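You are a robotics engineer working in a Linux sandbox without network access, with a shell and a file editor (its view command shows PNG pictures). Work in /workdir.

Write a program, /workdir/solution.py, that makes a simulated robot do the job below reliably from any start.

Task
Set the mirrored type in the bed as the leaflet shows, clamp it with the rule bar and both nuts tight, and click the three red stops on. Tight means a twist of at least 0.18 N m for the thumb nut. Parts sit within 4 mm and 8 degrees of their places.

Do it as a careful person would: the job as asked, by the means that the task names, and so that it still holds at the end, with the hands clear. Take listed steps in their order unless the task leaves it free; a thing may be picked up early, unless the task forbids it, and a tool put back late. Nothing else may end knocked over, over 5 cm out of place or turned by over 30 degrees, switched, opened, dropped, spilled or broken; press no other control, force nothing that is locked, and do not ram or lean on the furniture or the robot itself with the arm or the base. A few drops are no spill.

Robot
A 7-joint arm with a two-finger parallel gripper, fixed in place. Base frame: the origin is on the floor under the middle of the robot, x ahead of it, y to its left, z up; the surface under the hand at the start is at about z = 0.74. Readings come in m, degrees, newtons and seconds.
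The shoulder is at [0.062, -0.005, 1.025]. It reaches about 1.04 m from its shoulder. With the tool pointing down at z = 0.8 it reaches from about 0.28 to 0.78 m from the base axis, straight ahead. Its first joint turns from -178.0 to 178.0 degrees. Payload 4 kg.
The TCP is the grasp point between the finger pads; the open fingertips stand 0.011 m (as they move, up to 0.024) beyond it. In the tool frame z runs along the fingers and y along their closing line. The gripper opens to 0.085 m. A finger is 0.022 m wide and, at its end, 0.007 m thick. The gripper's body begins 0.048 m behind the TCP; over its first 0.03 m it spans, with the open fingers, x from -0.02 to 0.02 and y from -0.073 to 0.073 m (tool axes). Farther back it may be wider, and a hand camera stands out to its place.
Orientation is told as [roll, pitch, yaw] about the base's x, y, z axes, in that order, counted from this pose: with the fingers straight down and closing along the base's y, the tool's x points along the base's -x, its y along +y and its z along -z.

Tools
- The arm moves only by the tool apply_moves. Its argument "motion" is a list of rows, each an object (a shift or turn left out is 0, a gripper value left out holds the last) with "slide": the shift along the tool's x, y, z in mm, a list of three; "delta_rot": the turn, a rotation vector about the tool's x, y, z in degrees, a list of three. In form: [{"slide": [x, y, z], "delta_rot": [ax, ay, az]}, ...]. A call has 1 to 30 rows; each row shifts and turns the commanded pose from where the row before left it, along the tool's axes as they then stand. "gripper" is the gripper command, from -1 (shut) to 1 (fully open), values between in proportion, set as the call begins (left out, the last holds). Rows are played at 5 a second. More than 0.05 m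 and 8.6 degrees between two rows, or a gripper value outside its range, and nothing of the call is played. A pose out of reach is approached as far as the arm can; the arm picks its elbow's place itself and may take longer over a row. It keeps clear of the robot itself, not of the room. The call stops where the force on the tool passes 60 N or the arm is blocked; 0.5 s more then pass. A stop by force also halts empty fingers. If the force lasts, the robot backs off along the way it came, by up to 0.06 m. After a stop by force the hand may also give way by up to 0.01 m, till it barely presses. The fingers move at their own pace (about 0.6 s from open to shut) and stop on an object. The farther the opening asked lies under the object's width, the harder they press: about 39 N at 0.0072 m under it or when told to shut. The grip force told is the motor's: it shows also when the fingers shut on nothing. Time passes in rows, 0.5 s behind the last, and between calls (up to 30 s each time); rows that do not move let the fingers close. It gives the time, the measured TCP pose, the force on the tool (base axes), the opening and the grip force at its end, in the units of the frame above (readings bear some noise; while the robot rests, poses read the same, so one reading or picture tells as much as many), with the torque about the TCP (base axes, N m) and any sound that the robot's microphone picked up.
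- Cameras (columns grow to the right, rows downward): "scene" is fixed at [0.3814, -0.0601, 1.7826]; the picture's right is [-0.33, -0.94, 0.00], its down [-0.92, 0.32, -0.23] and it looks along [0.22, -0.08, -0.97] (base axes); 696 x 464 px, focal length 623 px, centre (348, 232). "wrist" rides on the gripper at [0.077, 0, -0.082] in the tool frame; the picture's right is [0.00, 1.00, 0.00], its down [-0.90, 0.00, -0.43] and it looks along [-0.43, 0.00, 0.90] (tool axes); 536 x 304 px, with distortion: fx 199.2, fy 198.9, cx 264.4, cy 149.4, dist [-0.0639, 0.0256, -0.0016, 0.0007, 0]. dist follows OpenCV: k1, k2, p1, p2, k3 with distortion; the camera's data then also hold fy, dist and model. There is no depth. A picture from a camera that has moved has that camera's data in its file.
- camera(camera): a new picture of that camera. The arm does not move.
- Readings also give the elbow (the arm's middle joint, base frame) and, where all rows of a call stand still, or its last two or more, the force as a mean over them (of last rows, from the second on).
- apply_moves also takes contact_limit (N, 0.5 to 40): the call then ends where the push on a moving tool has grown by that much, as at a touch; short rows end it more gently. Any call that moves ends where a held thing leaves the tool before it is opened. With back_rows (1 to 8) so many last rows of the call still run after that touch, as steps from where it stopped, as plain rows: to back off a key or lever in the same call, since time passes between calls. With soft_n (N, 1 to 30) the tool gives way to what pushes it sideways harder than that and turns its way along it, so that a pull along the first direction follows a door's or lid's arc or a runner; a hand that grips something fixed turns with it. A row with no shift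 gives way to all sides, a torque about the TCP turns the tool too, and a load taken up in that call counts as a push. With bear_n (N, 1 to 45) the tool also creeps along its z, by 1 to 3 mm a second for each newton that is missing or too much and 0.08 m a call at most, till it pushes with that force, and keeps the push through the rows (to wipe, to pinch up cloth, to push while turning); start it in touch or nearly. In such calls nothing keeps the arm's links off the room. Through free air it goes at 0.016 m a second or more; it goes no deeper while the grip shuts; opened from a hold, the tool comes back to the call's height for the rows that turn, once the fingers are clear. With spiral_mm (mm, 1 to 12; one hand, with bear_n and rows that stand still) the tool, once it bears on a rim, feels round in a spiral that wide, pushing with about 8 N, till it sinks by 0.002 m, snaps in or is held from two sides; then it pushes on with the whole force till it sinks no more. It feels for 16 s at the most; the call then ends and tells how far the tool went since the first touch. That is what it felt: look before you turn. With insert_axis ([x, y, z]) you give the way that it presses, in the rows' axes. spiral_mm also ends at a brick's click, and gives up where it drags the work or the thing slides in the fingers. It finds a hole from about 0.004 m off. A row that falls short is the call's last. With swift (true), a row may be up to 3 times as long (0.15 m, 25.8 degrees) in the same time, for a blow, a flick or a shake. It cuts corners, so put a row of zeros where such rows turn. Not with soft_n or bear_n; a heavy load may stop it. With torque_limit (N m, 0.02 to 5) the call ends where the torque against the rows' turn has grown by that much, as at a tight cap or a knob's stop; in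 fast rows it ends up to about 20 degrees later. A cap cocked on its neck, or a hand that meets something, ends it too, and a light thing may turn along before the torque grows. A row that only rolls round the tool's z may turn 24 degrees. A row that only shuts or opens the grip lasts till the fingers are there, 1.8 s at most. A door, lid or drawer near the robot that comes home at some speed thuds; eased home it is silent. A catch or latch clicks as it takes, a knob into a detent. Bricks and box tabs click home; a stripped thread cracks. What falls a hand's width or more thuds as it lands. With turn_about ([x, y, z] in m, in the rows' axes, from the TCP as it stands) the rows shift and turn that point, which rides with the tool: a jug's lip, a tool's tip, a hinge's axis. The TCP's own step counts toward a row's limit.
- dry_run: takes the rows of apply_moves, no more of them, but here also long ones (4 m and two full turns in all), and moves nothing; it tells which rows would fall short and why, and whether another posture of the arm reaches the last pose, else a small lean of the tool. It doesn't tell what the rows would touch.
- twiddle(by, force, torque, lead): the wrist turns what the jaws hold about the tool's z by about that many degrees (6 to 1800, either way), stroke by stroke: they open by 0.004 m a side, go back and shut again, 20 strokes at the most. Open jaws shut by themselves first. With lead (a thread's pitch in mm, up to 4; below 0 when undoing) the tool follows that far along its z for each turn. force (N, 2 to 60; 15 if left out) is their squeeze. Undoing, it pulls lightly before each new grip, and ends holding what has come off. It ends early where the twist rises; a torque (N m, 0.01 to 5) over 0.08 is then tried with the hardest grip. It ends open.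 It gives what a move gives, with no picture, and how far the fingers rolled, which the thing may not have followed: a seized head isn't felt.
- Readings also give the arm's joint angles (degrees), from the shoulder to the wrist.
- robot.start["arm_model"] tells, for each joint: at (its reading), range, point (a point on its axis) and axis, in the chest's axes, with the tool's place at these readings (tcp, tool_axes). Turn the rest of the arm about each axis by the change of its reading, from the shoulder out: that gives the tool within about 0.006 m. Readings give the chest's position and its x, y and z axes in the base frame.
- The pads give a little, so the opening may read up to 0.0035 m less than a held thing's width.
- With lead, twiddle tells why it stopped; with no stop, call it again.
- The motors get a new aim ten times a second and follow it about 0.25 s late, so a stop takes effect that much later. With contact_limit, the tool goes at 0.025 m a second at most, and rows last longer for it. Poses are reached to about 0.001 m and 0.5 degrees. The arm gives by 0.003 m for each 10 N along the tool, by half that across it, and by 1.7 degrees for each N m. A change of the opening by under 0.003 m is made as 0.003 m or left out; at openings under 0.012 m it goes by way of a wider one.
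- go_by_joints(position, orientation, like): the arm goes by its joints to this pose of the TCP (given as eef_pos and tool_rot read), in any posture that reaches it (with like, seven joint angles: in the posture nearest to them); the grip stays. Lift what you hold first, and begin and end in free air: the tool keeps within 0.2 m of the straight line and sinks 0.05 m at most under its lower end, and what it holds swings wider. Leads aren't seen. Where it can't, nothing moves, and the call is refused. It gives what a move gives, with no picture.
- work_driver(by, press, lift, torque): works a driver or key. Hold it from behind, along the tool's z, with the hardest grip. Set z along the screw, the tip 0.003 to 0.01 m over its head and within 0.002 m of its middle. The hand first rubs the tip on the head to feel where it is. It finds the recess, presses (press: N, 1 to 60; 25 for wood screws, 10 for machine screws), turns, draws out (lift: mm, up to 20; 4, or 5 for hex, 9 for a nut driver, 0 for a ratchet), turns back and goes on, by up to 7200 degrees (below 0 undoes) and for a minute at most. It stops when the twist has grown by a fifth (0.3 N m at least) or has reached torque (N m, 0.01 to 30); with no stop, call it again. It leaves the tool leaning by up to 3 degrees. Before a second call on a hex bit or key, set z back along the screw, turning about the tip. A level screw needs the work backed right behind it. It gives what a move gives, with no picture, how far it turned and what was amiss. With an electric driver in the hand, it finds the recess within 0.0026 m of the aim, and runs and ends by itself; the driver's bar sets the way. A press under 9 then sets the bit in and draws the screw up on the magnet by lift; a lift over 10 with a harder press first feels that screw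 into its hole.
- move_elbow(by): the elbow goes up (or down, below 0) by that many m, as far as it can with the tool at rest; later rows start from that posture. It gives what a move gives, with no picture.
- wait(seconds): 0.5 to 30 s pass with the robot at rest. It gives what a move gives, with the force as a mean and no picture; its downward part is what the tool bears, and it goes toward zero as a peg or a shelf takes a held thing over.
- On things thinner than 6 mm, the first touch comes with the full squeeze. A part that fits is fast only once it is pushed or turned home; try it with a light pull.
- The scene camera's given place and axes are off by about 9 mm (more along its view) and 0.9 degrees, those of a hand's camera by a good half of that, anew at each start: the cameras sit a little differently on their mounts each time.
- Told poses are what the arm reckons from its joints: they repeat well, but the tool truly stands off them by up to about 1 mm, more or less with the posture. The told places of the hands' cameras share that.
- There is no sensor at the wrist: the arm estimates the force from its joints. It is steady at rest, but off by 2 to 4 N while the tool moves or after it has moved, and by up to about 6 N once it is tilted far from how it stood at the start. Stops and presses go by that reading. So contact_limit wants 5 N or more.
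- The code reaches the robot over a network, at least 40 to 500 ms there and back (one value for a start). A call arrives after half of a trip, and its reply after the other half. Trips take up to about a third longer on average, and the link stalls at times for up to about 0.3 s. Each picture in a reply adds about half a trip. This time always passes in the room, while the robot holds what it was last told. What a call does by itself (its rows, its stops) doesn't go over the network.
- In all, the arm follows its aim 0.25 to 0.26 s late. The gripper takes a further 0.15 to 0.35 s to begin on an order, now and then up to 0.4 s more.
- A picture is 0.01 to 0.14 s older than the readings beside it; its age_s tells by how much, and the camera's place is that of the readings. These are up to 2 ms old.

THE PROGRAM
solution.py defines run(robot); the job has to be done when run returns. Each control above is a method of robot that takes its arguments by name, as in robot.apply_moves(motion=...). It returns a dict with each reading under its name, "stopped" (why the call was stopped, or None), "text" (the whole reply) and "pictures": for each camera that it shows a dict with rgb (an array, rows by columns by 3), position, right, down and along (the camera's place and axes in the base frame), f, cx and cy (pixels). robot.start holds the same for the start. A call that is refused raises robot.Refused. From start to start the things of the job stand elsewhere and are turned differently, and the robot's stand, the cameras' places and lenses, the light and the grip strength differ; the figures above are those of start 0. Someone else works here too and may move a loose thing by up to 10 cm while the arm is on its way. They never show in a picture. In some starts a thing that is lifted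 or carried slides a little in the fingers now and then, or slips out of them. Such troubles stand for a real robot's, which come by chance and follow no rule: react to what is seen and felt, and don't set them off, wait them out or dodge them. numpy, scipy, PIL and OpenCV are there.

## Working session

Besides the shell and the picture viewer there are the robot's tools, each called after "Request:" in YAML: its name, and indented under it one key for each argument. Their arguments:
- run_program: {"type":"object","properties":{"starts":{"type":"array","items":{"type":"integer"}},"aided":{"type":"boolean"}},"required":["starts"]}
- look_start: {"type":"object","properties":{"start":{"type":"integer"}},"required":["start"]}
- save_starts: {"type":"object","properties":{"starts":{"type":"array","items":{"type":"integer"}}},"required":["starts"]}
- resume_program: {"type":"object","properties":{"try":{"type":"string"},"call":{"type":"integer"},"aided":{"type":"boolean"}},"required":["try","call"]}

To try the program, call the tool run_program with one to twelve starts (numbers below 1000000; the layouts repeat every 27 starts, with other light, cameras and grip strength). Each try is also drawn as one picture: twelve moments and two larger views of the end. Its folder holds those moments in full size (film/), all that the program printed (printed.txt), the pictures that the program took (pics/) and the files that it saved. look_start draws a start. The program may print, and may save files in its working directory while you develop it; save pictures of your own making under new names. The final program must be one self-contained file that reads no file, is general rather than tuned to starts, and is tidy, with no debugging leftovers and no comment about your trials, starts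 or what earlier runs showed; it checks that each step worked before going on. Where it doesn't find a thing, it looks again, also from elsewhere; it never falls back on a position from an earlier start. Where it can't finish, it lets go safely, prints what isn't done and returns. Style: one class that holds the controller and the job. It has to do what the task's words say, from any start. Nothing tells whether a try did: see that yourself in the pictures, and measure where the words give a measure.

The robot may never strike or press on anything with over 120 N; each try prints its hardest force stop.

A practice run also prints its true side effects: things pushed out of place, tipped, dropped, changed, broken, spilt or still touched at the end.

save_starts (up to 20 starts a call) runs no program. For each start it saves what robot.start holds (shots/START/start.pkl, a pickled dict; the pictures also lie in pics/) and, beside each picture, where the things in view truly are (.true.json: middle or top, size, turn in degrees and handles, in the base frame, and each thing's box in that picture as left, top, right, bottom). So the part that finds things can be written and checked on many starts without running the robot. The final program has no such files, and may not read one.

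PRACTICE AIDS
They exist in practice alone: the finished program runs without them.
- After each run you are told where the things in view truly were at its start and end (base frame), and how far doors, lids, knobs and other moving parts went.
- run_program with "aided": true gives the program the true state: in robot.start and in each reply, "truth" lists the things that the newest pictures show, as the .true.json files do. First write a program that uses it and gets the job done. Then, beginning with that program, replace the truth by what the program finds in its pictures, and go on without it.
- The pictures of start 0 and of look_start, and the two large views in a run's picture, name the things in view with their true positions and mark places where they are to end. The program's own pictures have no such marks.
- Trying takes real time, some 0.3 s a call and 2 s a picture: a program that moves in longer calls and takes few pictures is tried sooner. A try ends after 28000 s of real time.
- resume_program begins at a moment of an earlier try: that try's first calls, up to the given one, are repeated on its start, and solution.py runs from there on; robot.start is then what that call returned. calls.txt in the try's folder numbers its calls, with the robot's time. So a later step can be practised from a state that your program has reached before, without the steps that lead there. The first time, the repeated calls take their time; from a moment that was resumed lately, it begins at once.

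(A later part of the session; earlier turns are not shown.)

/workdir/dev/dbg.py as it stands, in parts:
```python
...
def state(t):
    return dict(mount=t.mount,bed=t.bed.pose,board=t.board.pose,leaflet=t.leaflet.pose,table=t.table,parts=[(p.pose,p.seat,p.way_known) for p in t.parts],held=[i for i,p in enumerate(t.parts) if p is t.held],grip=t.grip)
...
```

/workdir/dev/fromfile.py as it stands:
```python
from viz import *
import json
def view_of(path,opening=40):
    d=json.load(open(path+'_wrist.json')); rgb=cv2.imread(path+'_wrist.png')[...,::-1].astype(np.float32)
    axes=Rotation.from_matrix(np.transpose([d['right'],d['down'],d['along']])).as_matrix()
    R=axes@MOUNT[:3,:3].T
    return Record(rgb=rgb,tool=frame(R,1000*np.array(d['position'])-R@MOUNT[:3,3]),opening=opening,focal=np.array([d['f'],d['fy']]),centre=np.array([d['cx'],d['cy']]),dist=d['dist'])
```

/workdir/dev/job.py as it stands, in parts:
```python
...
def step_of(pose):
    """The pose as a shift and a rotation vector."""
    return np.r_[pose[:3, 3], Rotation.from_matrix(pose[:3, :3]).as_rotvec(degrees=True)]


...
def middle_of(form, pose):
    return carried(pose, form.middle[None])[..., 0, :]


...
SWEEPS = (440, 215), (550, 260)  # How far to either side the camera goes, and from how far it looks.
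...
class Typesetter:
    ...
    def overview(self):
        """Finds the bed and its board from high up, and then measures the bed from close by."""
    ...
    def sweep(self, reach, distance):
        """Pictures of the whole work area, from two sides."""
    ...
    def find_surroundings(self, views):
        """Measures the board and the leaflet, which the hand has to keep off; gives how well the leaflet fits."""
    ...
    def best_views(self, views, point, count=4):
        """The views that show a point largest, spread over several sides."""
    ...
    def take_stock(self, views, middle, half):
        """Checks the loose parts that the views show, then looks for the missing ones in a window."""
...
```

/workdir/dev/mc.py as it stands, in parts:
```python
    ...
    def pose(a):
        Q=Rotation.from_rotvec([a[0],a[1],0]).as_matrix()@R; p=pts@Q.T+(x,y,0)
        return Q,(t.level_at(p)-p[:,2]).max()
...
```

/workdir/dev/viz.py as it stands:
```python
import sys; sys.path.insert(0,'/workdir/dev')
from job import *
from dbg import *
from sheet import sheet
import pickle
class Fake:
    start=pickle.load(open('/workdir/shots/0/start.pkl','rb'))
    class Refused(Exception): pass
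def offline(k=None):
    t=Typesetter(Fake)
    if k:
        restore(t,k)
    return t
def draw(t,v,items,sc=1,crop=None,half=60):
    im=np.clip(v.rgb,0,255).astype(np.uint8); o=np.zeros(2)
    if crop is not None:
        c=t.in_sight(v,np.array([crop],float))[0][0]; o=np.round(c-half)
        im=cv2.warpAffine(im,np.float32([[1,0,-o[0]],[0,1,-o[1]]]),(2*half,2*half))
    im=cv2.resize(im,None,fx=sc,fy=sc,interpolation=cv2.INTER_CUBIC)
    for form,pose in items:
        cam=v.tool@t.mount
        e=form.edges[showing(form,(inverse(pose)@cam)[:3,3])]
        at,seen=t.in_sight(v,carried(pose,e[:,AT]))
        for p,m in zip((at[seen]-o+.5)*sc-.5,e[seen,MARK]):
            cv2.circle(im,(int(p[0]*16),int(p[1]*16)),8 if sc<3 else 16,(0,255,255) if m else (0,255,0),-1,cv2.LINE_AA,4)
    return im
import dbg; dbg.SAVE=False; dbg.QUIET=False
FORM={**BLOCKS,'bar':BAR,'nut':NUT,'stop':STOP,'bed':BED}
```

View /workdir/dev/a.png

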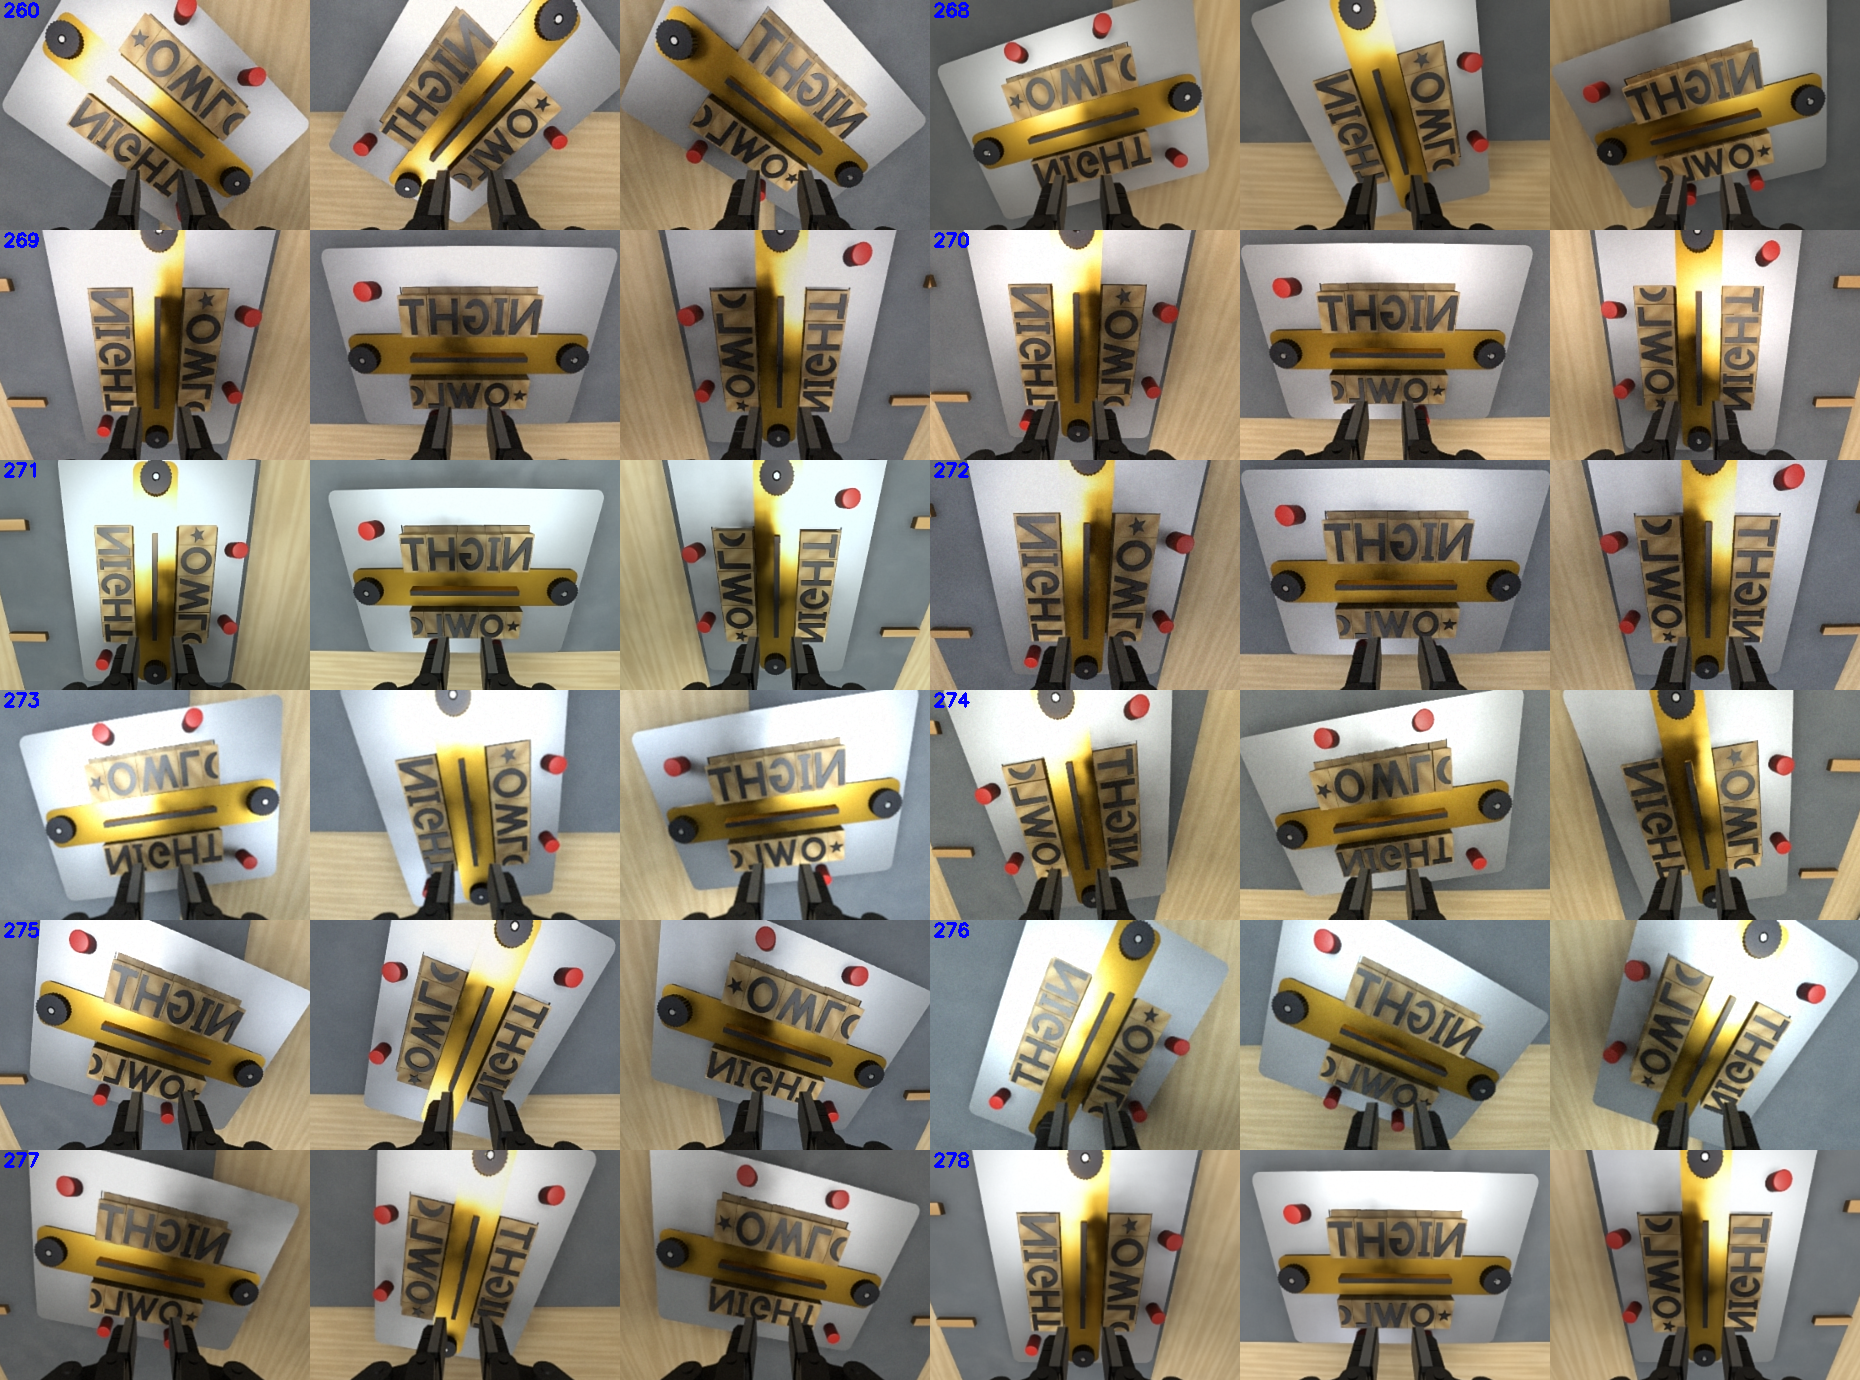

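Request:
run_program:
  starts: [279,280,281,282,283,284,285,286,288,289,290,291]

```text
start 279: the program ran to its end; ended at 1570 s after 744 calls; force stops 0; side effects: none; picture: runs/045_start279/film.png
truly, at the start (base frame, m): type bed middle [0.508, 0.159, 0.764], turned -172.0 degrees; letter n block middle [0.595, 0.52, 0.752], turned -180.0 degrees; letter i block middle [0.513, 0.45, 0.761], turned -90.0 degrees; letter g block middle [0.647, -0.06, 0.761], turned 148.0 degrees; letter h block middle [0.647, 0.396, 0.761], turned -150.0 degrees; letter t block middle [0.596, 0.34, 0.761], turned 90.0 degrees; star block middle [0.679, 0.055, 0.761], turned -132.0 degrees; letter o block middle [0.45, 0.343, 0.758], turned 149.0 degrees; letter w block middle [0.671, 0.512, 0.757], turned -168.0 degrees; letter l block middle [0.578, 0.434, 0.761], turned 106.0 degrees; moon block middle [0.43, 0.425, 0.747], turned 166.0 degrees; brass rule bar middle [0.741, -0.002, 0.754], turned 88.0 degrees; thumb nut middle [0.565, -0.052, 0.754], turned 145.0 degrees; thumb nut middle [0.47, -0.085, 0.754], turned -26.0 degrees; lay stop middle [0.472, 0.013, 0.756], turned -168.0 degrees; lay stop middle [0.552, 0.002, 0.756], turned 142.0 degrees
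truly, at the end (base frame, m): type bed middle [0.508, 0.16, 0.764], turned -173.0 degrees; letter n block middle [0.47, 0.118, 0.768], turned 7.0 degrees; letter i block middle [0.49, 0.121, 0.768], turned -173.0 degrees; letter g block middle [0.508, 0.124, 0.768], turned -173.0 degrees; letter h block middle [0.532, 0.127, 0.769], turned -172.0 degrees; letter t block middle [0.556, 0.129, 0.769], turned -172.0 degrees; star block middle [0.456, 0.189, 0.768], turned -173.0 degrees; letter o block middle [0.478, 0.191, 0.768], turned -173.0 degrees; letter w block middle [0.508, 0.195, 0.769], turned -173.0 degrees; letter l block middle [0.534, 0.199, 0.769], turned -173.0 degrees; moon block middle [0.551, 0.201, 0.769], turned -173.0 degrees; brass rule bar middle [0.508, 0.159, 0.771], turned 7.0 degrees; thumb nut middle [0.6, 0.172, 0.773], turned 111.0 degrees; thumb nut middle [0.417, 0.148, 0.773], turned -47.0 degrees; lay stop middle [0.535, 0.236, 0.772], turned -104.0 degrees; lay stop middle [0.463, 0.226, 0.772], turned -71.0 degrees
The type is set and clamped, and the stops are on.

start 280: the program ran to its end; ended at 1586 s after 798 calls; force stops 0; side effects: none; picture: runs/045_start280/film.png
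truly, at the start (base frame, m): type bed middle [0.534, -0.048, 0.764], turned 1.0 degrees; letter n block middle [0.655, 0.231, 0.761], turned 13.0 degrees; letter i block middle [0.603, 0.315, 0.752], turned -104.0 degrees; letter g block middle [0.585, -0.323, 0.761], turned -35.0 degrees; letter h block middle [0.478, 0.185, 0.752], turned 167.0 degrees; letter t block middle [0.515, 0.097, 0.761], turned 141.0 degrees; star block middle [0.759, 0.152, 0.761], turned -156.0 degrees; letter o block middle [0.663, 0.312, 0.752], turned -99.0 degrees; letter w block middle [0.785, 0.233, 0.759], turned -93.0 degrees; letter l block middle [0.699, 0.252, 0.761], turned 8.0 degrees; moon block middle [0.537, 0.324, 0.747], turned -41.0 degrees; brass rule bar middle [0.775, 0.005, 0.764], turned -111.0 degrees; thumb nut middle [0.677, -0.32, 0.754], turned 58.0 degrees; thumb nut middle [0.634, -0.169, 0.754], turned -92.0 degrees; lay stop middle [0.497, -0.203, 0.747], turned -162.0 degrees; lay stop middle [0.624, -0.211, 0.756], turned -51.0 degrees
truly, at the end (base frame, m): type bed middle [0.535, -0.048, 0.764], turned 1.0 degrees; letter n block middle [0.577, -0.011, 0.768], turned 1.0 degrees; letter i block middle [0.558, -0.011, 0.768], turned 1.0 degrees; letter g block middle [0.539, -0.012, 0.768], turned 1.0 degrees; letter h block middle [0.515, -0.012, 0.768], turned 1.0 degrees; letter t block middle [0.491, -0.013, 0.769], turned 1.0 degrees; star block middle [0.583, -0.083, 0.768], turned 1.0 degrees; letter o block middle [0.562, -0.084, 0.768], turned 1.0 degrees; letter w block middle [0.531, -0.084, 0.768], turned 1.0 degrees; letter l block middle [0.505, -0.084, 0.769], turned 0.0 degrees; moon block middle [0.488, -0.084, 0.769],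 turned 0.0 degrees; brass rule bar middle [0.534, -0.047, 0.771], turned -179.0 degrees; thumb nut middle [0.443, -0.049, 0.773], turned 131.0 degrees; thumb nut middle [0.627, -0.047, 0.773], turned -146.0 degrees; lay stop middle [0.572, -0.119, 0.772], turned 67.0 degrees; lay stop middle [0.5, -0.12, 0.772], turned 68.0 degrees
The type is set and clamped, and the stops are on.

start 281: the program ran to its end; ended at 1517 s after 739 calls; force stops 0; side effects: none; picture: runs/045_start281/film.png
truly, at the start (base frame, m): type bed middle [0.482, 0.078, 0.764], turned 25.0 degrees; letter n block middle [0.445, 0.239, 0.757], turned -75.0 degrees; letter i block middle [0.709, 0.358, 0.761], turned -119.0 degrees; letter g block middle [0.494, -0.094, 0.761], turned 95.0 degrees; letter h block middle [0.609, 0.239, 0.761], turned 108.0 degrees; letter t block middle [0.666, 0.421, 0.752], turned 177.0 degrees; star block middle [0.76, 0.226, 0.752], turned 175.0 degrees; letter o block middle [0.553, 0.348, 0.761], turned 92.0 degrees; letter w block middle [0.459, 0.298, 0.761], turned 63.0 degrees; letter l block middle [0.614, 0.383, 0.761], turned -121.0 degrees; moon block middle [0.532, 0.423, 0.752], turned -161.0 degrees; brass rule bar middle [0.701, 0.075, 0.766], turned -90.0 degrees; thumb nut middle [0.665, -0.073, 0.754], turned -179.0 degrees; thumb nut middle [0.546, -0.274, 0.745], turned 105.0 degrees; lay stop middle [0.472, -0.165, 0.756], turned 103.0 degrees; lay stop middle [0.651, 0.045, 0.756], turned 11.0 degrees
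truly, at the end (base frame, m): type bed middle [0.483, 0.079, 0.764], turned 24.0 degrees; letter n block middle [0.507, 0.129, 0.768], turned -156.0 degrees; letter i block middle [0.49, 0.121, 0.768], turned -156.0 degrees; letter g block middle [0.472, 0.114, 0.768], turned 24.0 degrees; letter h block middle [0.45, 0.104, 0.768], turned -156.0 degrees; letter t block middle [0.429, 0.094, 0.769], turned 24.0 degrees; star block middle [0.541, 0.066, 0.768], turned 24.0 degrees; letter o block middle [0.522, 0.058, 0.768], turned 24.0 degrees; letter w block middle [0.494, 0.045, 0.768], turned 24.0 degrees; letter l block middle [0.47, 0.034, 0.769], turned 24.0 degrees; moon block middle [0.455, 0.027, 0.769], turned 24.0 degrees; brass rule bar middle [0.483, 0.08, 0.771], turned -156.0 degrees; thumb nut middle [0.399, 0.041, 0.773], turned 150.0 degrees; thumb nut middle [0.567, 0.117, 0.773], turned 127.0 degrees; lay stop middle [0.389, 0.097, 0.772], turned 0.0 degrees; lay stop middle [0.545, 0.028, 0.772], turned 74.0 degrees
The type is set and clamped, and the stops are on.

start 282: the program ran to its end; ended at 1032 s after 610 calls; force stops 0; side effects: none; picture: runs/045_start282/film.png
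truly, at the start (base frame, m): type bed middle [0.553, 0.125, 0.764], turned -90.0 degrees; letter n block middle [0.516, 0.365, 0.761], turned -20.0 degrees; letter i block middle [0.716, 0.475, 0.752], turned 167.0 degrees; letter g block middle [0.604, -0.04, 0.761], turned 161.0 degrees; letter h block middle [0.547, 0.47, 0.752], turned 84.0 degrees; letter t block middle [0.617, 0.47, 0.752], turned 94.0 degrees; star block middle [0.767, 0.103, 0.752], turned 75.0 degrees; letter o block middle [0.634, 0.339, 0.761], turned -52.0 degrees; letter w block middle [0.699, 0.359, 0.761], turned -16.0 degrees; letter l block middle [0.641, 0.409, 0.761], turned 170.0 degrees; moon block middle [0.459, 0.386, 0.761], turned -156.0 degrees; brass rule bar middle [0.701, 0.125, 0.766], turned -90.0 degrees; thumb nut middle [0.542, -0.025, 0.754], turned -68.0 degrees; thumb nut middle [0.452, -0.029, 0.752], turned -82.0 degrees; lay stop middle [0.664, -0.057, 0.756], turned 83.0 degrees; lay stop middle [0.534, -0.13, 0.756], turned 176.0 degrees
truly, at the end (base frame, m): type bed middle [0.553, 0.125, 0.764], turned -90.0 degrees; letter n block middle [0.589, 0.081, 0.769], turned 90.0 degrees; letter i block middle [0.589, 0.101, 0.769], turned 90.0 degrees; letter g block middle [0.589, 0.119, 0.769], turned -90.0 degrees; letter h block middle [0.589, 0.144, 0.769], turned -90.0 degrees; letter t block middle [0.589, 0.167, 0.769], turned -90.0 degrees; star block middle [0.517, 0.076, 0.769], turned -90.0 degrees; letter o block middle [0.516, 0.098, 0.769], turned -90.0 degrees; letter w block middle [0.517, 0.128, 0.769], turned -90.0 degrees; letter l block middle [0.517, 0.155, 0.769], turned -90.0 degrees; moon block middle [0.517, 0.172, 0.769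], turned -90.0 degrees; brass rule bar middle [0.553, 0.124, 0.772], turned 90.0 degrees; thumb nut middle [0.553, 0.033, 0.774], turned 124.0 degrees; thumb nut middle [0.453, -0.029, 0.752], turned -74.0 degrees; lay stop middle [0.664, -0.056, 0.756], turned 127.0 degrees; lay stop middle [0.533, -0.133, 0.756], turned -105.0 degrees
Stopped: the second nut was not found.
Not done: second nut not in place, first stop not in place, second stop not in place, third stop not in place, first nut not fast, second nut not fast, first stop not fast, second stop not fast, third stop not fast

start 283: the program ran to its end; ended at 1580 s after 797 calls; force stops 0; side effects: none; picture: runs/045_start283/film.png
truly, at the start (base frame, m): type bed middle [0.486, 0.01, 0.764], turned 83.0 degrees; letter n block middle [0.645, 0.063, 0.761], turned 61.0 degrees; letter i block middle [0.539, 0.304, 0.761], turned 109.0 degrees; letter g block middle [0.561, -0.22, 0.761], turned 43.0 degrees; letter h block middle [0.451, 0.236, 0.759], turned 133.0 degrees; letter t block middle [0.581, 0.194, 0.761], turned -9.0 degrees; star block middle [0.772, 0.158, 0.752], turned 176.0 degrees; letter o block middle [0.535, 0.374, 0.752], turned 140.0 degrees; letter w block middle [0.597, 0.264, 0.761], turned -176.0 degrees; letter l block middle [0.732, 0.372, 0.752], turned -103.0 degrees; moon block middle [0.648, 0.156, 0.761], turned 151.0 degrees; brass rule bar middle [0.701, 0.025, 0.766], turned -90.0 degrees; thumb nut middle [0.683, -0.206, 0.754], turned -11.0 degrees; thumb nut middle [0.65, -0.287, 0.754], turned 47.0 degrees; lay stop middle [0.517, -0.267, 0.756], turned -72.0 degrees; lay stop middle [0.476, -0.216, 0.756], turned -157.0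 degrees
truly, at the end (base frame, m): type bed middle [0.487, 0.011, 0.764], turned 82.0 degrees; letter n block middle [0.457, 0.058, 0.768], turned 82.0 degrees; letter i block middle [0.454, 0.039, 0.768], turned -98.0 degrees; letter g block middle [0.452, 0.021, 0.768], turned 82.0 degrees; letter h block middle [0.448, -0.004, 0.768], turned -98.0 degrees; letter t block middle [0.446, -0.027, 0.768], turned 82.0 degrees; star block middle [0.528, 0.054, 0.768], turned 82.0 degrees; letter o block middle [0.525, 0.032, 0.768], turned 82.0 degrees; letter w block middle [0.521, 0.002, 0.768], turned 82.0 degrees; letter l block middle [0.518, -0.024, 0.768], turned 82.0 degrees; moon block middle [0.516, -0.041, 0.769], turned 82.0 degrees; brass rule bar middle [0.486, 0.011, 0.771], turned 82.0 degrees; thumb nut middle [0.499, 0.102, 0.773], turned 129.0 degrees; thumb nut middle [0.475, -0.08, 0.773], turned -113.0 degrees; lay stop middle [0.553, -0.035, 0.772], turned -155.0 degrees; lay stop middle [0.422, -0.059, 0.772], turned -59.0 degrees
The type is set and clamped, and the stops are on.

start 284: the program ran to its end; ended at 1572 s after 757 calls; force stops 0; side effects: none; picture: runs/045_start284/film.png
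truly, at the start (base frame, m): type bed middle [0.492, 0.134, 0.764], turned 178.0 degrees; letter n block middle [0.594, 0.459, 0.761], turned 149.0 degrees; letter i block middle [0.586, 0.523, 0.752], turned -159.0 degrees; letter g block middle [0.667, -0.169, 0.755], turned -132.0 degrees; letter h block middle [0.547, 0.381, 0.761], turned -34.0 degrees; letter t block middle [0.48, 0.4, 0.761], turned -23.0 degrees; star block middle [0.782, 0.349, 0.752], turned 159.0 degrees; letter o block middle [0.525, 0.271, 0.761], turned 96.0 degrees; letter w block middle [0.687, 0.484, 0.761], turned 7.0 degrees; letter l block middle [0.642, 0.332, 0.761], turned 15.0 degrees; moon block middle [0.506, 0.521, 0.747], turned 100.0 degrees; brass rule bar middle [0.747, -0.002, 0.755], turned 75.0 degrees; thumb nut middle [0.546, -0.041, 0.754], turned -168.0 degrees; thumb nut middle [0.549, -0.155, 0.75], turned -103.0 degrees; lay stop middle [0.553, -0.081, 0.756], turned 95.0 degrees; lay stop middle [0.615, -0.172, 0.747], turned 163.0 degrees
truly, at the end (base frame, m): type bed middle [0.492, 0.135, 0.764], turned 177.0 degrees; letter n block middle [0.447, 0.101, 0.768], turned 177.0 degrees; letter i block middle [0.466, 0.1, 0.768], turned -3.0 degrees; letter g block middle [0.485, 0.099, 0.768], turned 177.0 degrees; letter h block middle [0.509, 0.098, 0.769], turned -3.0 degrees; letter t block middle [0.533, 0.097, 0.769], turned 177.0 degrees; star block middle [0.446, 0.173, 0.768], turned 177.0 degrees; letter o block middle [0.467, 0.172, 0.768], turned -3.0 degrees; letter w block middle [0.498, 0.17, 0.768], turned 177.0 degrees; letter l block middle [0.524, 0.169, 0.769], turned 178.0 degrees; moon block middle [0.541, 0.168, 0.769],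 turned 178.0 degrees; brass rule bar middle [0.492, 0.134, 0.771], turned 177.0 degrees; thumb nut middle [0.584, 0.13, 0.773], turned -70.0 degrees; thumb nut middle [0.4, 0.139, 0.773], turned -130.0 degrees; lay stop middle [0.567, 0.076, 0.772], turned 167.0 degrees; lay stop middle [0.459, 0.208, 0.772], turned -92.0 degrees
The type is set and clamped, and the stops are on.

start 285: the program ran to its end; ended at 1505 s after 748 calls; force stops 0; side effects: none; picture: runs/045_start285/film.png
truly, at the start (base frame, m): type bed middle [0.517, 0.113, 0.764], turned -16.0 degrees; letter n block middle [0.651, 0.312, 0.761], turned 15.0 degrees; letter i block middle [0.601, 0.388, 0.761], turned -180.0 degrees; letter g block middle [0.54, -0.055, 0.761], turned -70.0 degrees; letter h block middle [0.727, 0.345, 0.761], turned -62.0 degrees; letter t block middle [0.575, 0.475, 0.751], turned -92.0 degrees; star block middle [0.751, 0.242, 0.752], turned -125.0 degrees; letter o block middle [0.483, 0.308, 0.761], turned 80.0 degrees; letter w block middle [0.699, 0.466, 0.756], turned -99.0 degrees; letter l block middle [0.632, 0.399, 0.761], turned -174.0 degrees; moon block middle [0.581, 0.325, 0.761], turned -84.0 degrees; brass rule bar middle [0.696, 0.069, 0.766], turned 91.0 degrees; thumb nut middle [0.57, -0.129, 0.754], turned -2.0 degrees; thumb nut middle [0.664, -0.161, 0.754], turned 144.0 degrees; lay stop middle [0.51, -0.179, 0.756], turned 147.0 degrees; lay stop middle [0.661, -0.215, 0.747], turned 87.0 degrees
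truly, at the end (base frame, m): type bed middle [0.518, 0.113, 0.764], turned -16.0 degrees; letter n block middle [0.57, 0.135, 0.768], turned -16.0 degrees; letter i block middle [0.551, 0.141, 0.768], turned 164.0 degrees; letter g block middle [0.533, 0.146, 0.768], turned -16.0 degrees; letter h block middle [0.51, 0.153, 0.769], turned 164.0 degrees; letter t block middle [0.487, 0.16, 0.769], turned -16.0 degrees; star block middle [0.555, 0.065, 0.768], turned -16.0 degrees; letter o block middle [0.534, 0.071, 0.768], turned -16.0 degrees; letter w block middle [0.505, 0.08, 0.768], turned -16.0 degrees; letter l block middle [0.479, 0.087, 0.769], turned -16.0 degrees; moon block middle [0.463, 0.091, 0.769], turned -16.0 degrees; brass rule bar middle [0.519, 0.114, 0.771], turned -16.0 degrees; thumb nut middle [0.43, 0.139, 0.773], turned 60.0 degrees; thumb nut middle [0.607, 0.087, 0.773], turned -49.0 degrees; lay stop middle [0.464, 0.054, 0.772], turned 66.0 degrees; lay stop middle [0.533, 0.034, 0.772], turned 73.0 degrees
The type is set and clamped, and the stops are on.

start 286: the program ran to its end; ended at 1459 s after 656 calls; force stops 0; side effects: none; picture: runs/045_start286/film.png
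truly, at the start (base frame, m): type bed middle [0.512, 0.125, 0.764], turned 179.0 degrees; letter n block middle [0.659, 0.249, 0.761], turned -2.0 degrees; letter i block middle [0.664, 0.188, 0.761], turned -19.0 degrees; letter g block middle [0.563, -0.133, 0.761], turned -10.0 degrees; letter h block middle [0.494, 0.422, 0.752], turned -47.0 degrees; letter t block middle [0.705, 0.315, 0.761], turned -60.0 degrees; star block middle [0.72, 0.233, 0.761], turned 55.0 degrees; letter o block middle [0.743, 0.37, 0.756], turned 172.0 degrees; letter w block middle [0.672, 0.417, 0.756], turned -156.0 degrees; letter l block middle [0.586, 0.424, 0.752], turned -167.0 degrees; moon block middle [0.479, 0.305, 0.761], turned -99.0 degrees; brass rule bar middle [0.703, -0.023, 0.764], turned -74.0 degrees; thumb nut middle [0.614, -0.041, 0.754], turned -80.0 degrees; thumb nut middle [0.587, -0.239, 0.754], turned 102.0 degrees; lay stop middle [0.603, 0.003, 0.756], turned -129.0 degrees; lay stop middle [0.715, -0.158, 0.756], turned -163.0 degrees
truly, at the end (base frame, m): type bed middle [0.512, 0.125, 0.764], turned 178.0 degrees; letter n block middle [0.468, 0.091, 0.768], turned -2.0 degrees; letter i block middle [0.487, 0.09, 0.768], turned -2.0 degrees; letter g block middle [0.506, 0.089, 0.768], turned 178.0 degrees; letter h block middle [0.53, 0.089, 0.769], turned 178.0 degrees; letter t block middle [0.554, 0.088, 0.769], turned 178.0 degrees; star block middle [0.465, 0.162, 0.768], turned 178.0 degrees; letter o block middle [0.486, 0.162, 0.768], turned 178.0 degrees; letter w block middle [0.517, 0.161, 0.768], turned 178.0 degrees; letter l block middle [0.543, 0.16, 0.769], turned 178.0 degrees; moon block middle [0.56, 0.16, 0.769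], turned 178.0 degrees; brass rule bar middle [0.512, 0.125, 0.771], turned -2.0 degrees; thumb nut middle [0.42, 0.128, 0.773], turned -60.0 degrees; thumb nut middle [0.604, 0.122, 0.773], turned 170.0 degrees; lay stop middle [0.478, 0.198, 0.772], turned -103.0 degrees; lay stop middle [0.55, 0.196, 0.772], turned -102.0 degrees
The type is set and clamped, and the stops are on.

start 288: the program ran to its end; ended at 1407 s after 729 calls; force stops 0; side effects: none; picture: runs/045_start288/film.png
truly, at the start (base frame, m): type bed middle [0.541, 0.115, 0.764], turned 84.0 degrees; letter n block middle [0.545, 0.392, 0.761], turned -29.0 degrees; letter i block middle [0.51, 0.467, 0.752], turned 84.0 degrees; letter g block middle [0.578, -0.165, 0.761], turned 135.0 degrees; letter h block middle [0.759, 0.428, 0.752], turned -13.0 degrees; letter t block middle [0.473, 0.369, 0.761], turned -80.0 degrees; star block middle [0.711, 0.324, 0.761], turned -110.0 degrees; letter o block middle [0.527, 0.32, 0.761], turned 67.0 degrees; letter w block middle [0.678, 0.405, 0.761], turned -90.0 degrees; letter l block middle [0.592, 0.472, 0.752], turned 161.0 degrees; moon block middle [0.618, 0.396, 0.761], turned 63.0 degrees; brass rule bar middle [0.701, 0.125, 0.766], turned -90.0 degrees; thumb nut middle [0.587, -0.036, 0.754], turned -176.0 degrees; thumb nut middle [0.461, -0.088, 0.754], turned 89.0 degrees; lay stop middle [0.42, -0.051, 0.747], turned -11.0 degrees; lay stop middle [0.644, -0.045, 0.756], turned 71.0 degrees
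truly, at the end (base frame, m): type bed middle [0.542, 0.116, 0.764], turned 84.0 degrees; letter n block middle [0.511, 0.163, 0.768], turned -96.0 degrees; letter i block middle [0.508, 0.143, 0.768], turned -96.0 degrees; letter g block middle [0.506, 0.125, 0.768], turned 84.0 degrees; letter h block middle [0.504, 0.1, 0.769], turned 84.0 degrees; letter t block middle [0.501, 0.077, 0.769], turned 84.0 degrees; star block middle [0.582, 0.159, 0.768], turned 84.0 degrees; letter o block middle [0.58, 0.138, 0.768], turned -97.0 degrees; letter w block middle [0.576, 0.108, 0.768], turned 84.0 degrees; letter l block middle [0.574, 0.081, 0.769], turned 84.0 degrees; moon block middle [0.572, 0.065, 0.769], turned 83.0 degrees; brass rule bar middle [0.541, 0.116, 0.771], turned 83.0 degrees; thumb nut middle [0.531, 0.024, 0.773], turned -158.0 degrees; thumb nut middle [0.552, 0.207, 0.773], turned 30.0 degrees; lay stop middle [0.478, 0.044, 0.772], turned 70.0 degrees; lay stop middle [0.617, 0.143, 0.772], turned -163.0 degrees
The type is set and clamped, and the stops are on.

start 289: the program ran to its end; ended at 1568 s after 767 calls; force stops 0; side effects: none; picture: runs/045_start289/film.png
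truly, at the start (base frame, m): type bed middle [0.553, 0.075, 0.764], turned -90.0 degrees; letter n block middle [0.643, 0.422, 0.752], turned 94.0 degrees; letter i block middle [0.558, 0.424, 0.752], turned 60.0 degrees; letter g block middle [0.695, -0.266, 0.752], turned -81.0 degrees; letter h block middle [0.708, 0.308, 0.761], turned 81.0 degrees; letter t block middle [0.534, 0.245, 0.761], turned -45.0 degrees; star block middle [0.752, 0.237, 0.748], turned -32.0 degrees; letter o block middle [0.533, 0.374, 0.761], turned 101.0 degrees; letter w block middle [0.65, 0.287, 0.761], turned 8.0 degrees; letter l block middle [0.592, 0.284, 0.761], turned 41.0 degrees; moon block middle [0.447, 0.336, 0.758], turned -99.0 degrees; brass rule bar middle [0.756, 0.079, 0.749], turned -92.0 degrees; thumb nut middle [0.66, -0.193, 0.754], turned -41.0 degrees; thumb nut middle [0.642, -0.137, 0.754], turned 115.0 degrees; lay stop middle [0.52, -0.273, 0.747], turned 82.0 degrees; lay stop middle [0.629, -0.267, 0.747], turned 175.0 degrees
truly, at the end (base frame, m): type bed middle [0.554, 0.075, 0.764], turned -90.0 degrees; letter n block middle [0.589, 0.032, 0.768], turned 90.0 degrees; letter i block middle [0.59, 0.051, 0.768], turned 90.0 degrees; letter g block middle [0.59, 0.07, 0.768], turned -90.0 degrees; letter h block middle [0.59, 0.094, 0.768], turned -90.0 degrees; letter t block middle [0.59, 0.118, 0.769], turned -90.0 degrees; star block middle [0.518, 0.027, 0.768], turned -90.0 degrees; letter o block middle [0.518, 0.048, 0.768], turned 90.0 degrees; letter w block middle [0.518, 0.079, 0.768], turned -90.0 degrees; letter l block middle [0.518, 0.105, 0.769], turned -90.0 degrees; moon block middle [0.518, 0.122, 0.769], turned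 -90.0 degrees; brass rule bar middle [0.554, 0.075, 0.771], turned 90.0 degrees; thumb nut middle [0.553, -0.017, 0.773], turned -41.0 degrees; thumb nut middle [0.554, 0.167, 0.773], turned 163.0 degrees; lay stop middle [0.482, 0.111, 0.772], turned -1.0 degrees; lay stop middle [0.482, 0.039, 0.772], turned 2.0 degrees
The type is set and clamped, and the stops are on.

start 290: the program ran to its end; ended at 1640 s after 809 calls; force stops 0; side effects: none; picture: runs/045_start290/film.png
truly, at the start (base frame, m): type bed middle [0.553, 0.025, 0.764], turned -90.0 degrees; letter n block middle [0.668, 0.361, 0.757], turned 12.0 degrees; letter i block middle [0.46, 0.214, 0.761], turned -158.0 degrees; letter g block middle [0.464, -0.188, 0.761], turned 80.0 degrees; letter h block middle [0.665, 0.213, 0.761], turned 31.0 degrees; letter t block middle [0.493, 0.351, 0.759], turned 149.0 degrees; star block middle [0.774, 0.139, 0.752], turned 110.0 degrees; letter o block middle [0.604, 0.271, 0.761], turned -139.0 degrees; letter w block middle [0.678, 0.305, 0.761], turned -90.0 degrees; letter l block middle [0.576, 0.374, 0.752], turned -146.0 degrees; moon block middle [0.52, 0.219, 0.761], turned -115.0 degrees; brass rule bar middle [0.765, -0.094, 0.749], turned -100.0 degrees; thumb nut middle [0.637, -0.318, 0.745], turned 82.0 degrees; thumb nut middle [0.545, -0.315, 0.745], turned 43.0 degrees; lay stop middle [0.676, -0.322, 0.747], turned 12.0 degrees; lay stop middle [0.667, -0.15, 0.756], turned 174.0 degrees
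truly, at the end (base frame, m): type bed middle [0.554, 0.024, 0.764], turned -90.0 degrees; letter n block middle [0.59, -0.019, 0.768], turned -90.0 degrees; letter i block middle [0.59, 0.001, 0.768], turned -90.0 degrees; letter g block middle [0.59, 0.019, 0.768], turned -90.0 degrees; letter h block middle [0.59, 0.044, 0.768], turned 90.0 degrees; letter t block middle [0.59, 0.067, 0.769], turned -90.0 degrees; star block middle [0.518, -0.024, 0.768], turned -90.0 degrees; letter o block middle [0.518, -0.002, 0.768], turned -90.0 degrees; letter w block middle [0.518, 0.028, 0.768], turned -90.0 degrees; letter l block middle [0.518, 0.055, 0.769], turned -90.0 degrees; moon block middle [0.518, 0.073, 0.769], turned -90.0 degrees; brass rule bar middle [0.555, 0.025, 0.771], turned 90.0 degrees; thumb nut middle [0.553, -0.068, 0.773], turned -81.0 degrees; thumb nut middle [0.554, 0.116, 0.773], turned 80.0 degrees; lay stop middle [0.609, 0.102, 0.772], turned -93.0 degrees; lay stop middle [0.482, 0.061, 0.772], turned -22.0 degrees
The type is set and clamped, and the stops are on.

start 291: the program ran to its end; ended at 1711 s after 813 calls; force stops 0; side effects: none; picture: runs/045_start291/film.png
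truly, at the start (base frame, m): type bed middle [0.603, -0.125, 0.764], turned -90.0 degrees; letter n block middle [0.727, 0.096, 0.761], turned 76.0 degrees; letter i block middle [0.53, 0.112, 0.761], turned 93.0 degrees; letter g block middle [0.566, -0.474, 0.752], turned 64.0 degrees; letter h block middle [0.792, 0.201, 0.752], turned 5.0 degrees; letter t block middle [0.552, 0.221, 0.752], turned -50.0 degrees; star block middle [0.824, 0.025, 0.752], turned -115.0 degrees; letter o block middle [0.599, 0.04, 0.761], turned 154.0 degrees; letter w block middle [0.7, 0.159, 0.761], turned 145.0 degrees; letter l block middle [0.62, 0.175, 0.761], turned -6.0 degrees; moon block middle [0.492, 0.026, 0.747], turned 5.0 degrees; brass rule bar middle [0.768, -0.164, 0.766], turned -92.0 degrees; thumb nut middle [0.681, -0.28, 0.754], turned -71.0 degrees; thumb nut middle [0.689, -0.451, 0.752], turned 70.0 degrees; lay stop middle [0.616, -0.462, 0.747], turned -35.0 degrees; lay stop middle [0.638, -0.271, 0.756], turned -124.0 degrees
truly, at the end (base frame, m): type bed middle [0.603, -0.126, 0.764], turned -90.0 degrees; letter n block middle [0.639, -0.17, 0.768], turned -91.0 degrees; letter i block middle [0.639, -0.15, 0.768], turned 89.0 degrees; letter g block middle [0.639, -0.132, 0.768], turned -90.0 degrees; letter h block middle [0.639, -0.107, 0.769], turned -90.0 degrees; letter t block middle [0.639, -0.083, 0.769], turned -91.0 degrees; star block middle [0.567, -0.174, 0.768], turned -90.0 degrees; letter o block middle [0.568, -0.152, 0.768], turned -90.0 degrees; letter w block middle [0.568, -0.122, 0.768], turned -90.0 degrees; letter l block middle [0.568, -0.095, 0.769], turned -90.0 degrees; moon block middle [0.568, -0.079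, 0.769], turned -90.0 degrees; brass rule bar middle [0.604, -0.126, 0.771], turned -91.0 degrees; thumb nut middle [0.604, -0.034, 0.773], turned -167.0 degrees; thumb nut middle [0.602, -0.218, 0.773], turned -6.0 degrees; lay stop middle [0.659, -0.049, 0.772], turned 112.0 degrees; lay stop middle [0.531, -0.162, 0.772], turned -15.0 degrees
The type is set and clamped, and the stops are on.
```

```bash
cd /workdir/dev; ls ../runs/045_start282/pics | grep wrist.png | sed 's/_wrist.png//' | tr '\n' ' '; cat > y7.py <<'EOF'
from fromfile import *
import glob,os,viz
dbg.QUIET=True
P='/workdir/runs/045_start282/pics/'
N=sorted(int(os.path.basename(f).split('_')[0]) for f in glob.glob(P+'*_wrist.png'))[1:]
V=[view_of(P+'%03d'%n,85) for n in N[:27]]
t=offline(); it=iter(V); t.look_at=lambda *a,**k: [next(it)]
views=t.overview(); sweep=t.sweep(*SWEEPS[0]); print(t.find_surroundings(views+sweep),step_of(t.board.pose),step_of(t.bed.pose))
t.look_at=lambda *a,**k: []
pickle.dump(state(t),open('s282a.pkl','wb'))
dbg.QUIET=False
t.take_stock(sweep, t.board.pose[:3, 3] + (45, 0, 0), (300, 520))
pickle.dump(state(t),open('s282.pkl','wb'))
for p in t.parts: print(p.name, None if p.pose is None else (middle_of(p.form,p.pose).round(), p.pose[2,:3].round(2)))
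pt=np.array([452,-29,752.])
late=[view_of(P+'%03d'%n,45) for n in N[-45:]]
ims=[draw(t,v,[],3,pt,35) for v in t.best_views(sweep,pt,6)]; ims2=[draw(t,v,[],3,pt,35) for v in t.best_views(late,pt,6)]
cv2.imwrite('a.png',np.vstack([np.hstack(ims),np.hstack(ims2)])[...,::-1])
EOF
OMP_NUM_THREADS=1 python y7.py | cut -c1-260
```

```text
000 005 009 013 016 020 023 028 033 040 043 047 050 053 057 060 063 067 070 076 079 083 086 090 093 096 100 103 107 111 114 120 123 126 132 141 154 159 167 177 186 199 203 212 227 232 240 250 259 269 279 293 299 307 320 325 335 347 352 361 373 377 387 396 406 417 421 430 441 445 454 465 470 473 478 483 492 497 502 506 514 530 533 536 539 542 545 548 551 554 557 561 564 567 570 573 576 579 583 586 591 594 597 600 603 607 610 613 616 619 622 626 629 632 635 638 641 644 647 650 653 656 0.8131966185998368 [594.03 125.25 749.14   0.    -0.    -0.03] [553.83 125.35 761.14   0.02   0.02 -90.2 ]
bar bar [701.6 125.2 765.1] y90 t0 p17.5 s0.76 m0.81 n1171
peak [606. -43. 756.] G [604.7 -39.3 759.9] y161 t1 p13.0 s0.75 m0.86 n659 h[0.2  0.53] | G [604.7 -39.3 759.9] y161 t1 p13.0 s0.75 m0.86 n659 h[0.2  0.53]
peak [773. 103. 756.] star [767.7 103.  750.5] y75 t1 p8.9 s0.72 m0.82 n336 h[0.23 0.65] | star [767.7 103.  750.5] y75 t1 p8.9 s0.72 m0.82 n336 h[0.23 0.65]
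peak [633. 335. 756.] O [634.4 339.3 759.9] y128 t0 p12.8 s0.73 m0.85 n687 h[0.19 0.53] | O [634.4 339.3 759.9] y128 t0 p12.8 s0.73 m0.85 n687 h[0.19 0.53]
peak [707. 350. 756.] W [699.3 359.3 759.7] y-16 t1 p11.4 s0.65 m0.67 n769 h[0.21 0.57] | W [699.3 359.3 759.7] y-16 t1 p11.4 s0.65 m0.67 n769 h[0.21 0.57]
peak [521. 376. 756.] N [516.8 366.1 759.9] y159 t1 p11.7 s0.68 m0.73 n698 h[0.2  0.53] | N [516.8 366.1 759.9] y159 t1 p11.7 s0.68 m0.73 n698 h[0.2  0.53]
peak [470. 370. 756.] moon [460.4 386.9 760.4] y-155 t1 p8.1 s0.68 m0.77 n337 h[0.23 0.6 ] | moon [460.4 386.9 760.4] y-155 t1 p8.1 s0.68 m0.77 n337 h[0.23 0.6 ]
peak [647. 419. 756.] L [641.2 409.3 760.1] y170 t1 p10.3 s0.69 m0.79 n530 h[0.23 0.6 ] | L [641.2 409.3 760.1] y170 t1 p10.3 s0.69 m0.79 n530 h[0.23 0.6 ]
peak [608. 470. 756.] T [617.3 470.7 750.9] y94 t1 p8.5 s0.60 m0.79 n551 h[0.21 0.53] | T [617.3 470.7 750.9] y94 t1 p8.5 s0.60 m0.79 n551 h[0.21 0.53]
peak [563. 458. 756.] H [547.3 469.9 753. ] y-36 t90 p8.9 s0.66 m0.84 n451 h[0.21 0.56] | H [547.3 469.9 753. ] y-37 t90 p8.6 s0.65 m0.84 n437 h[0.21 0.56]
peak [ 543. -133.  756.] stop [ 534.8 -129.1  756.1] y131 t85 p8.0 s0.75 m0.00 n237 h[0.88 1.  ] | stop [ 534.8 -129.1  756.1] y-49 t85 p8.0 s0.75 m0.00 n237 h[0.88 1.  ]
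peak [461. -38. 756.] 
peak [713. 460. 756.] I [716.  475.5 750.5] y166 t1 p6.1 s0.52 m0.70 n493 h[0.24 0.65] | I [715.9 475.4 750.6] y166 t1 p6.1 s0.52 m0.70 n493 h[0.24 0.65]
peak [ 687. -184.  756.] stop [ 697.  -184.8  756. ] y-14 t93 p7.2 s0.67 m0.00 n263 h[1.01 1.16] | stop [ 697.  -184.8  756. ] y166 t93 p7.2 s0.67 m0.00 n263 h[1.01 1.16]
peak [545. -26. 756.] nut [543.  -24.  754.9] y9 t3 p8.1 s0.69 m0.74 n313 h[0.04 0.04] | nut [543. -24. 755.] y13 t2 p8.1 s0.69 m0.74 n314 h[0.04 0.04]
peak [461. -17. 756.] 
peak [659. -62. 756.] stop [664.8 -55.9 756.6] y75 t84 p8.0 s0.73 m0.00 n264 h[0.88 0.98] | stop [664.8 -55.9 756.6] y-105 t84 p8.0 s0.73 m0.00 n264 h[0.88 0.98]
peak [717. 490. 756.] I [716.1 475.7 750.2] y167 t0 p6.2 s0.53 m0.71 n472 h[0.24 0.65] | I [716.2 475.6 750.2] y166 t1 p6.1 s0.52 m0.71 n472 h[0.24 0.64]
peak [717. 446. 756.] 
peak [ 717. -196.  756.] stop [ 696.8 -184.7  756.2] y59 t88 p6.9 s0.72 m0.00 n197 h[1.03 1.17] | stop [ 696.8 -184.7  756.2] y-122 t88 p6.9 s0.72 m0.00 n197 h[1.03 1.19]
doubt I [716.1 474.5 751. ] y167 t1 p6.8 s0.57 m0.78 n420 h[0.24 0.65]
peak [701. 452. 756.] I [715.8 475.2 750.8] y166 t1 p6.1 s0.52 m0.71 n493 h[0.24 0.65] | I [715.9 475.5 750.5] y166 t1 p6.1 s0.52 m0.70 n493 h[0.24 0.65]
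peak [711. 475. 756.] I [715.9 475.5 750.5] y166 t1 p6.1 s0.52 m0.70 n493 h[0.24 0.65] | I [716.  475.2 750.7] y166 t1 p6.1 s0.52 m0.71 n493 h[0.24 0.65]
peak [737. 115. 756.] moon [719.5 124.1 750.1] y-0 t150 p4.4 s0.52 m0.00 n232 h[0.3  0.95] | moon [719.8 122.9 747.8] y-1 t154 p3.8 s0.49 m0.00 n210 h[0.31 0.96]
peak [639. 443. 756.] 
peak [471.   5. 756.] 
peak [489. 364. 756.] 
peak [578. 454. 756.] 
peak [471. -28. 756.] 
peak [ 683. -199.  756.] stop [ 697.  -184.8  756. ] y139 t93 p7.2 s0.68 m0.00 n263 h[1.01 1.15] | stop [ 697.  -184.8  756. ] y-41 t93 p7.2 s0.68 m0.00 n263 h[1.01 1.15]
peak [471. 410. 756.] 
peak [699. 467. 756.] I [715.8 475.4 750.7] y167 t1 p6.1 s0.52 m0.70 n493 h[0.24 0.65] | I [715.9 475.5 750.5] y166 t1 p6.1 s0.52 m0.70 n493 h[0.24 0.65]
doubt G [547.5 469.3 753.2] y161 t90 p6.9 s0.59 m0.40 n389 h[0.21 0.56] | T [547.3 469.  753.7] y-78 t92 p6.1 s0.56 m0.21 n361 h[0.2  0.56] | L [547.3 469.6 755.5] y-134 t90 p5.7 s0.55 m0.60 n329 h[0.2  0.56]
peak [537. 449. 756.] H [547.3 469.9 753. ] y-35 t90 p8.9 s0.66 m0.84 n451 h[0.21 0.56] | H [547.3 469.9 753. ] y-36 t90 p8.6 s0.65 m0.84 n437 h[0.21 0.56]
peak [723. 337. 756.] 
peak [605. 446. 756.] 
peak [561. 490. 756.] H [547.1 470.  753.2] y-113 t90 p10.7 s0.72 m0.89 n503 h[0.2  0.57] | G [546.7 470.5 752.4] y-147 t92 p4.6 s0.45 m0.40 n488 h[0.2  0.57]
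peak [450. -28. 756.] 
peak [741.  89. 756.] 
peak [543. 494. 756.] 
peak [710. 502. 756.] 
peak [470. 245. 756.] 
peak [639. 376. 756.] 
N (array([517., 366., 760.]), array([-0.  , -0.01,  1.  ]))
I None
G (array([605., -39., 760.]), array([ 0.01, -0.  ,  1.  ]))
H (array([547., 470., 753.]), array([-1., -0., -0.]))
T (array([617., 471., 751.]), array([ 0.  , -0.01,  1.  ]))
star (array([768., 103., 750.]), array([ 0.01, -0.01,  1.  ]))
O (array([634., 339., 760.]), array([ 0.01, -0.  ,  1.  ]))
W (array([699., 359., 760.]), array([-0.01,  0.01,  1.  ]))
L (array([641., 409., 760.]), array([ 0.01, -0.01,  1.  ]))
moon (array([460., 387., 760.]), array([0.01, 0.01, 1.  ]))
rule bar (array([702., 125., 765.]), array([-0., -0.,  1.]))
first nut (array([543., -24., 755.]), array([0.01, 0.05, 1.  ]))
second nut None
first stop (array([ 535., -129.,  756.]), array([-1.  , -0.05,  0.08]))
second stop (array([ 697., -185.,  756.]), array([-1.  , -0.01, -0.06]))
third stop (array([665., -56., 757.]), array([-0.99,  0.08,  0.11]))
```

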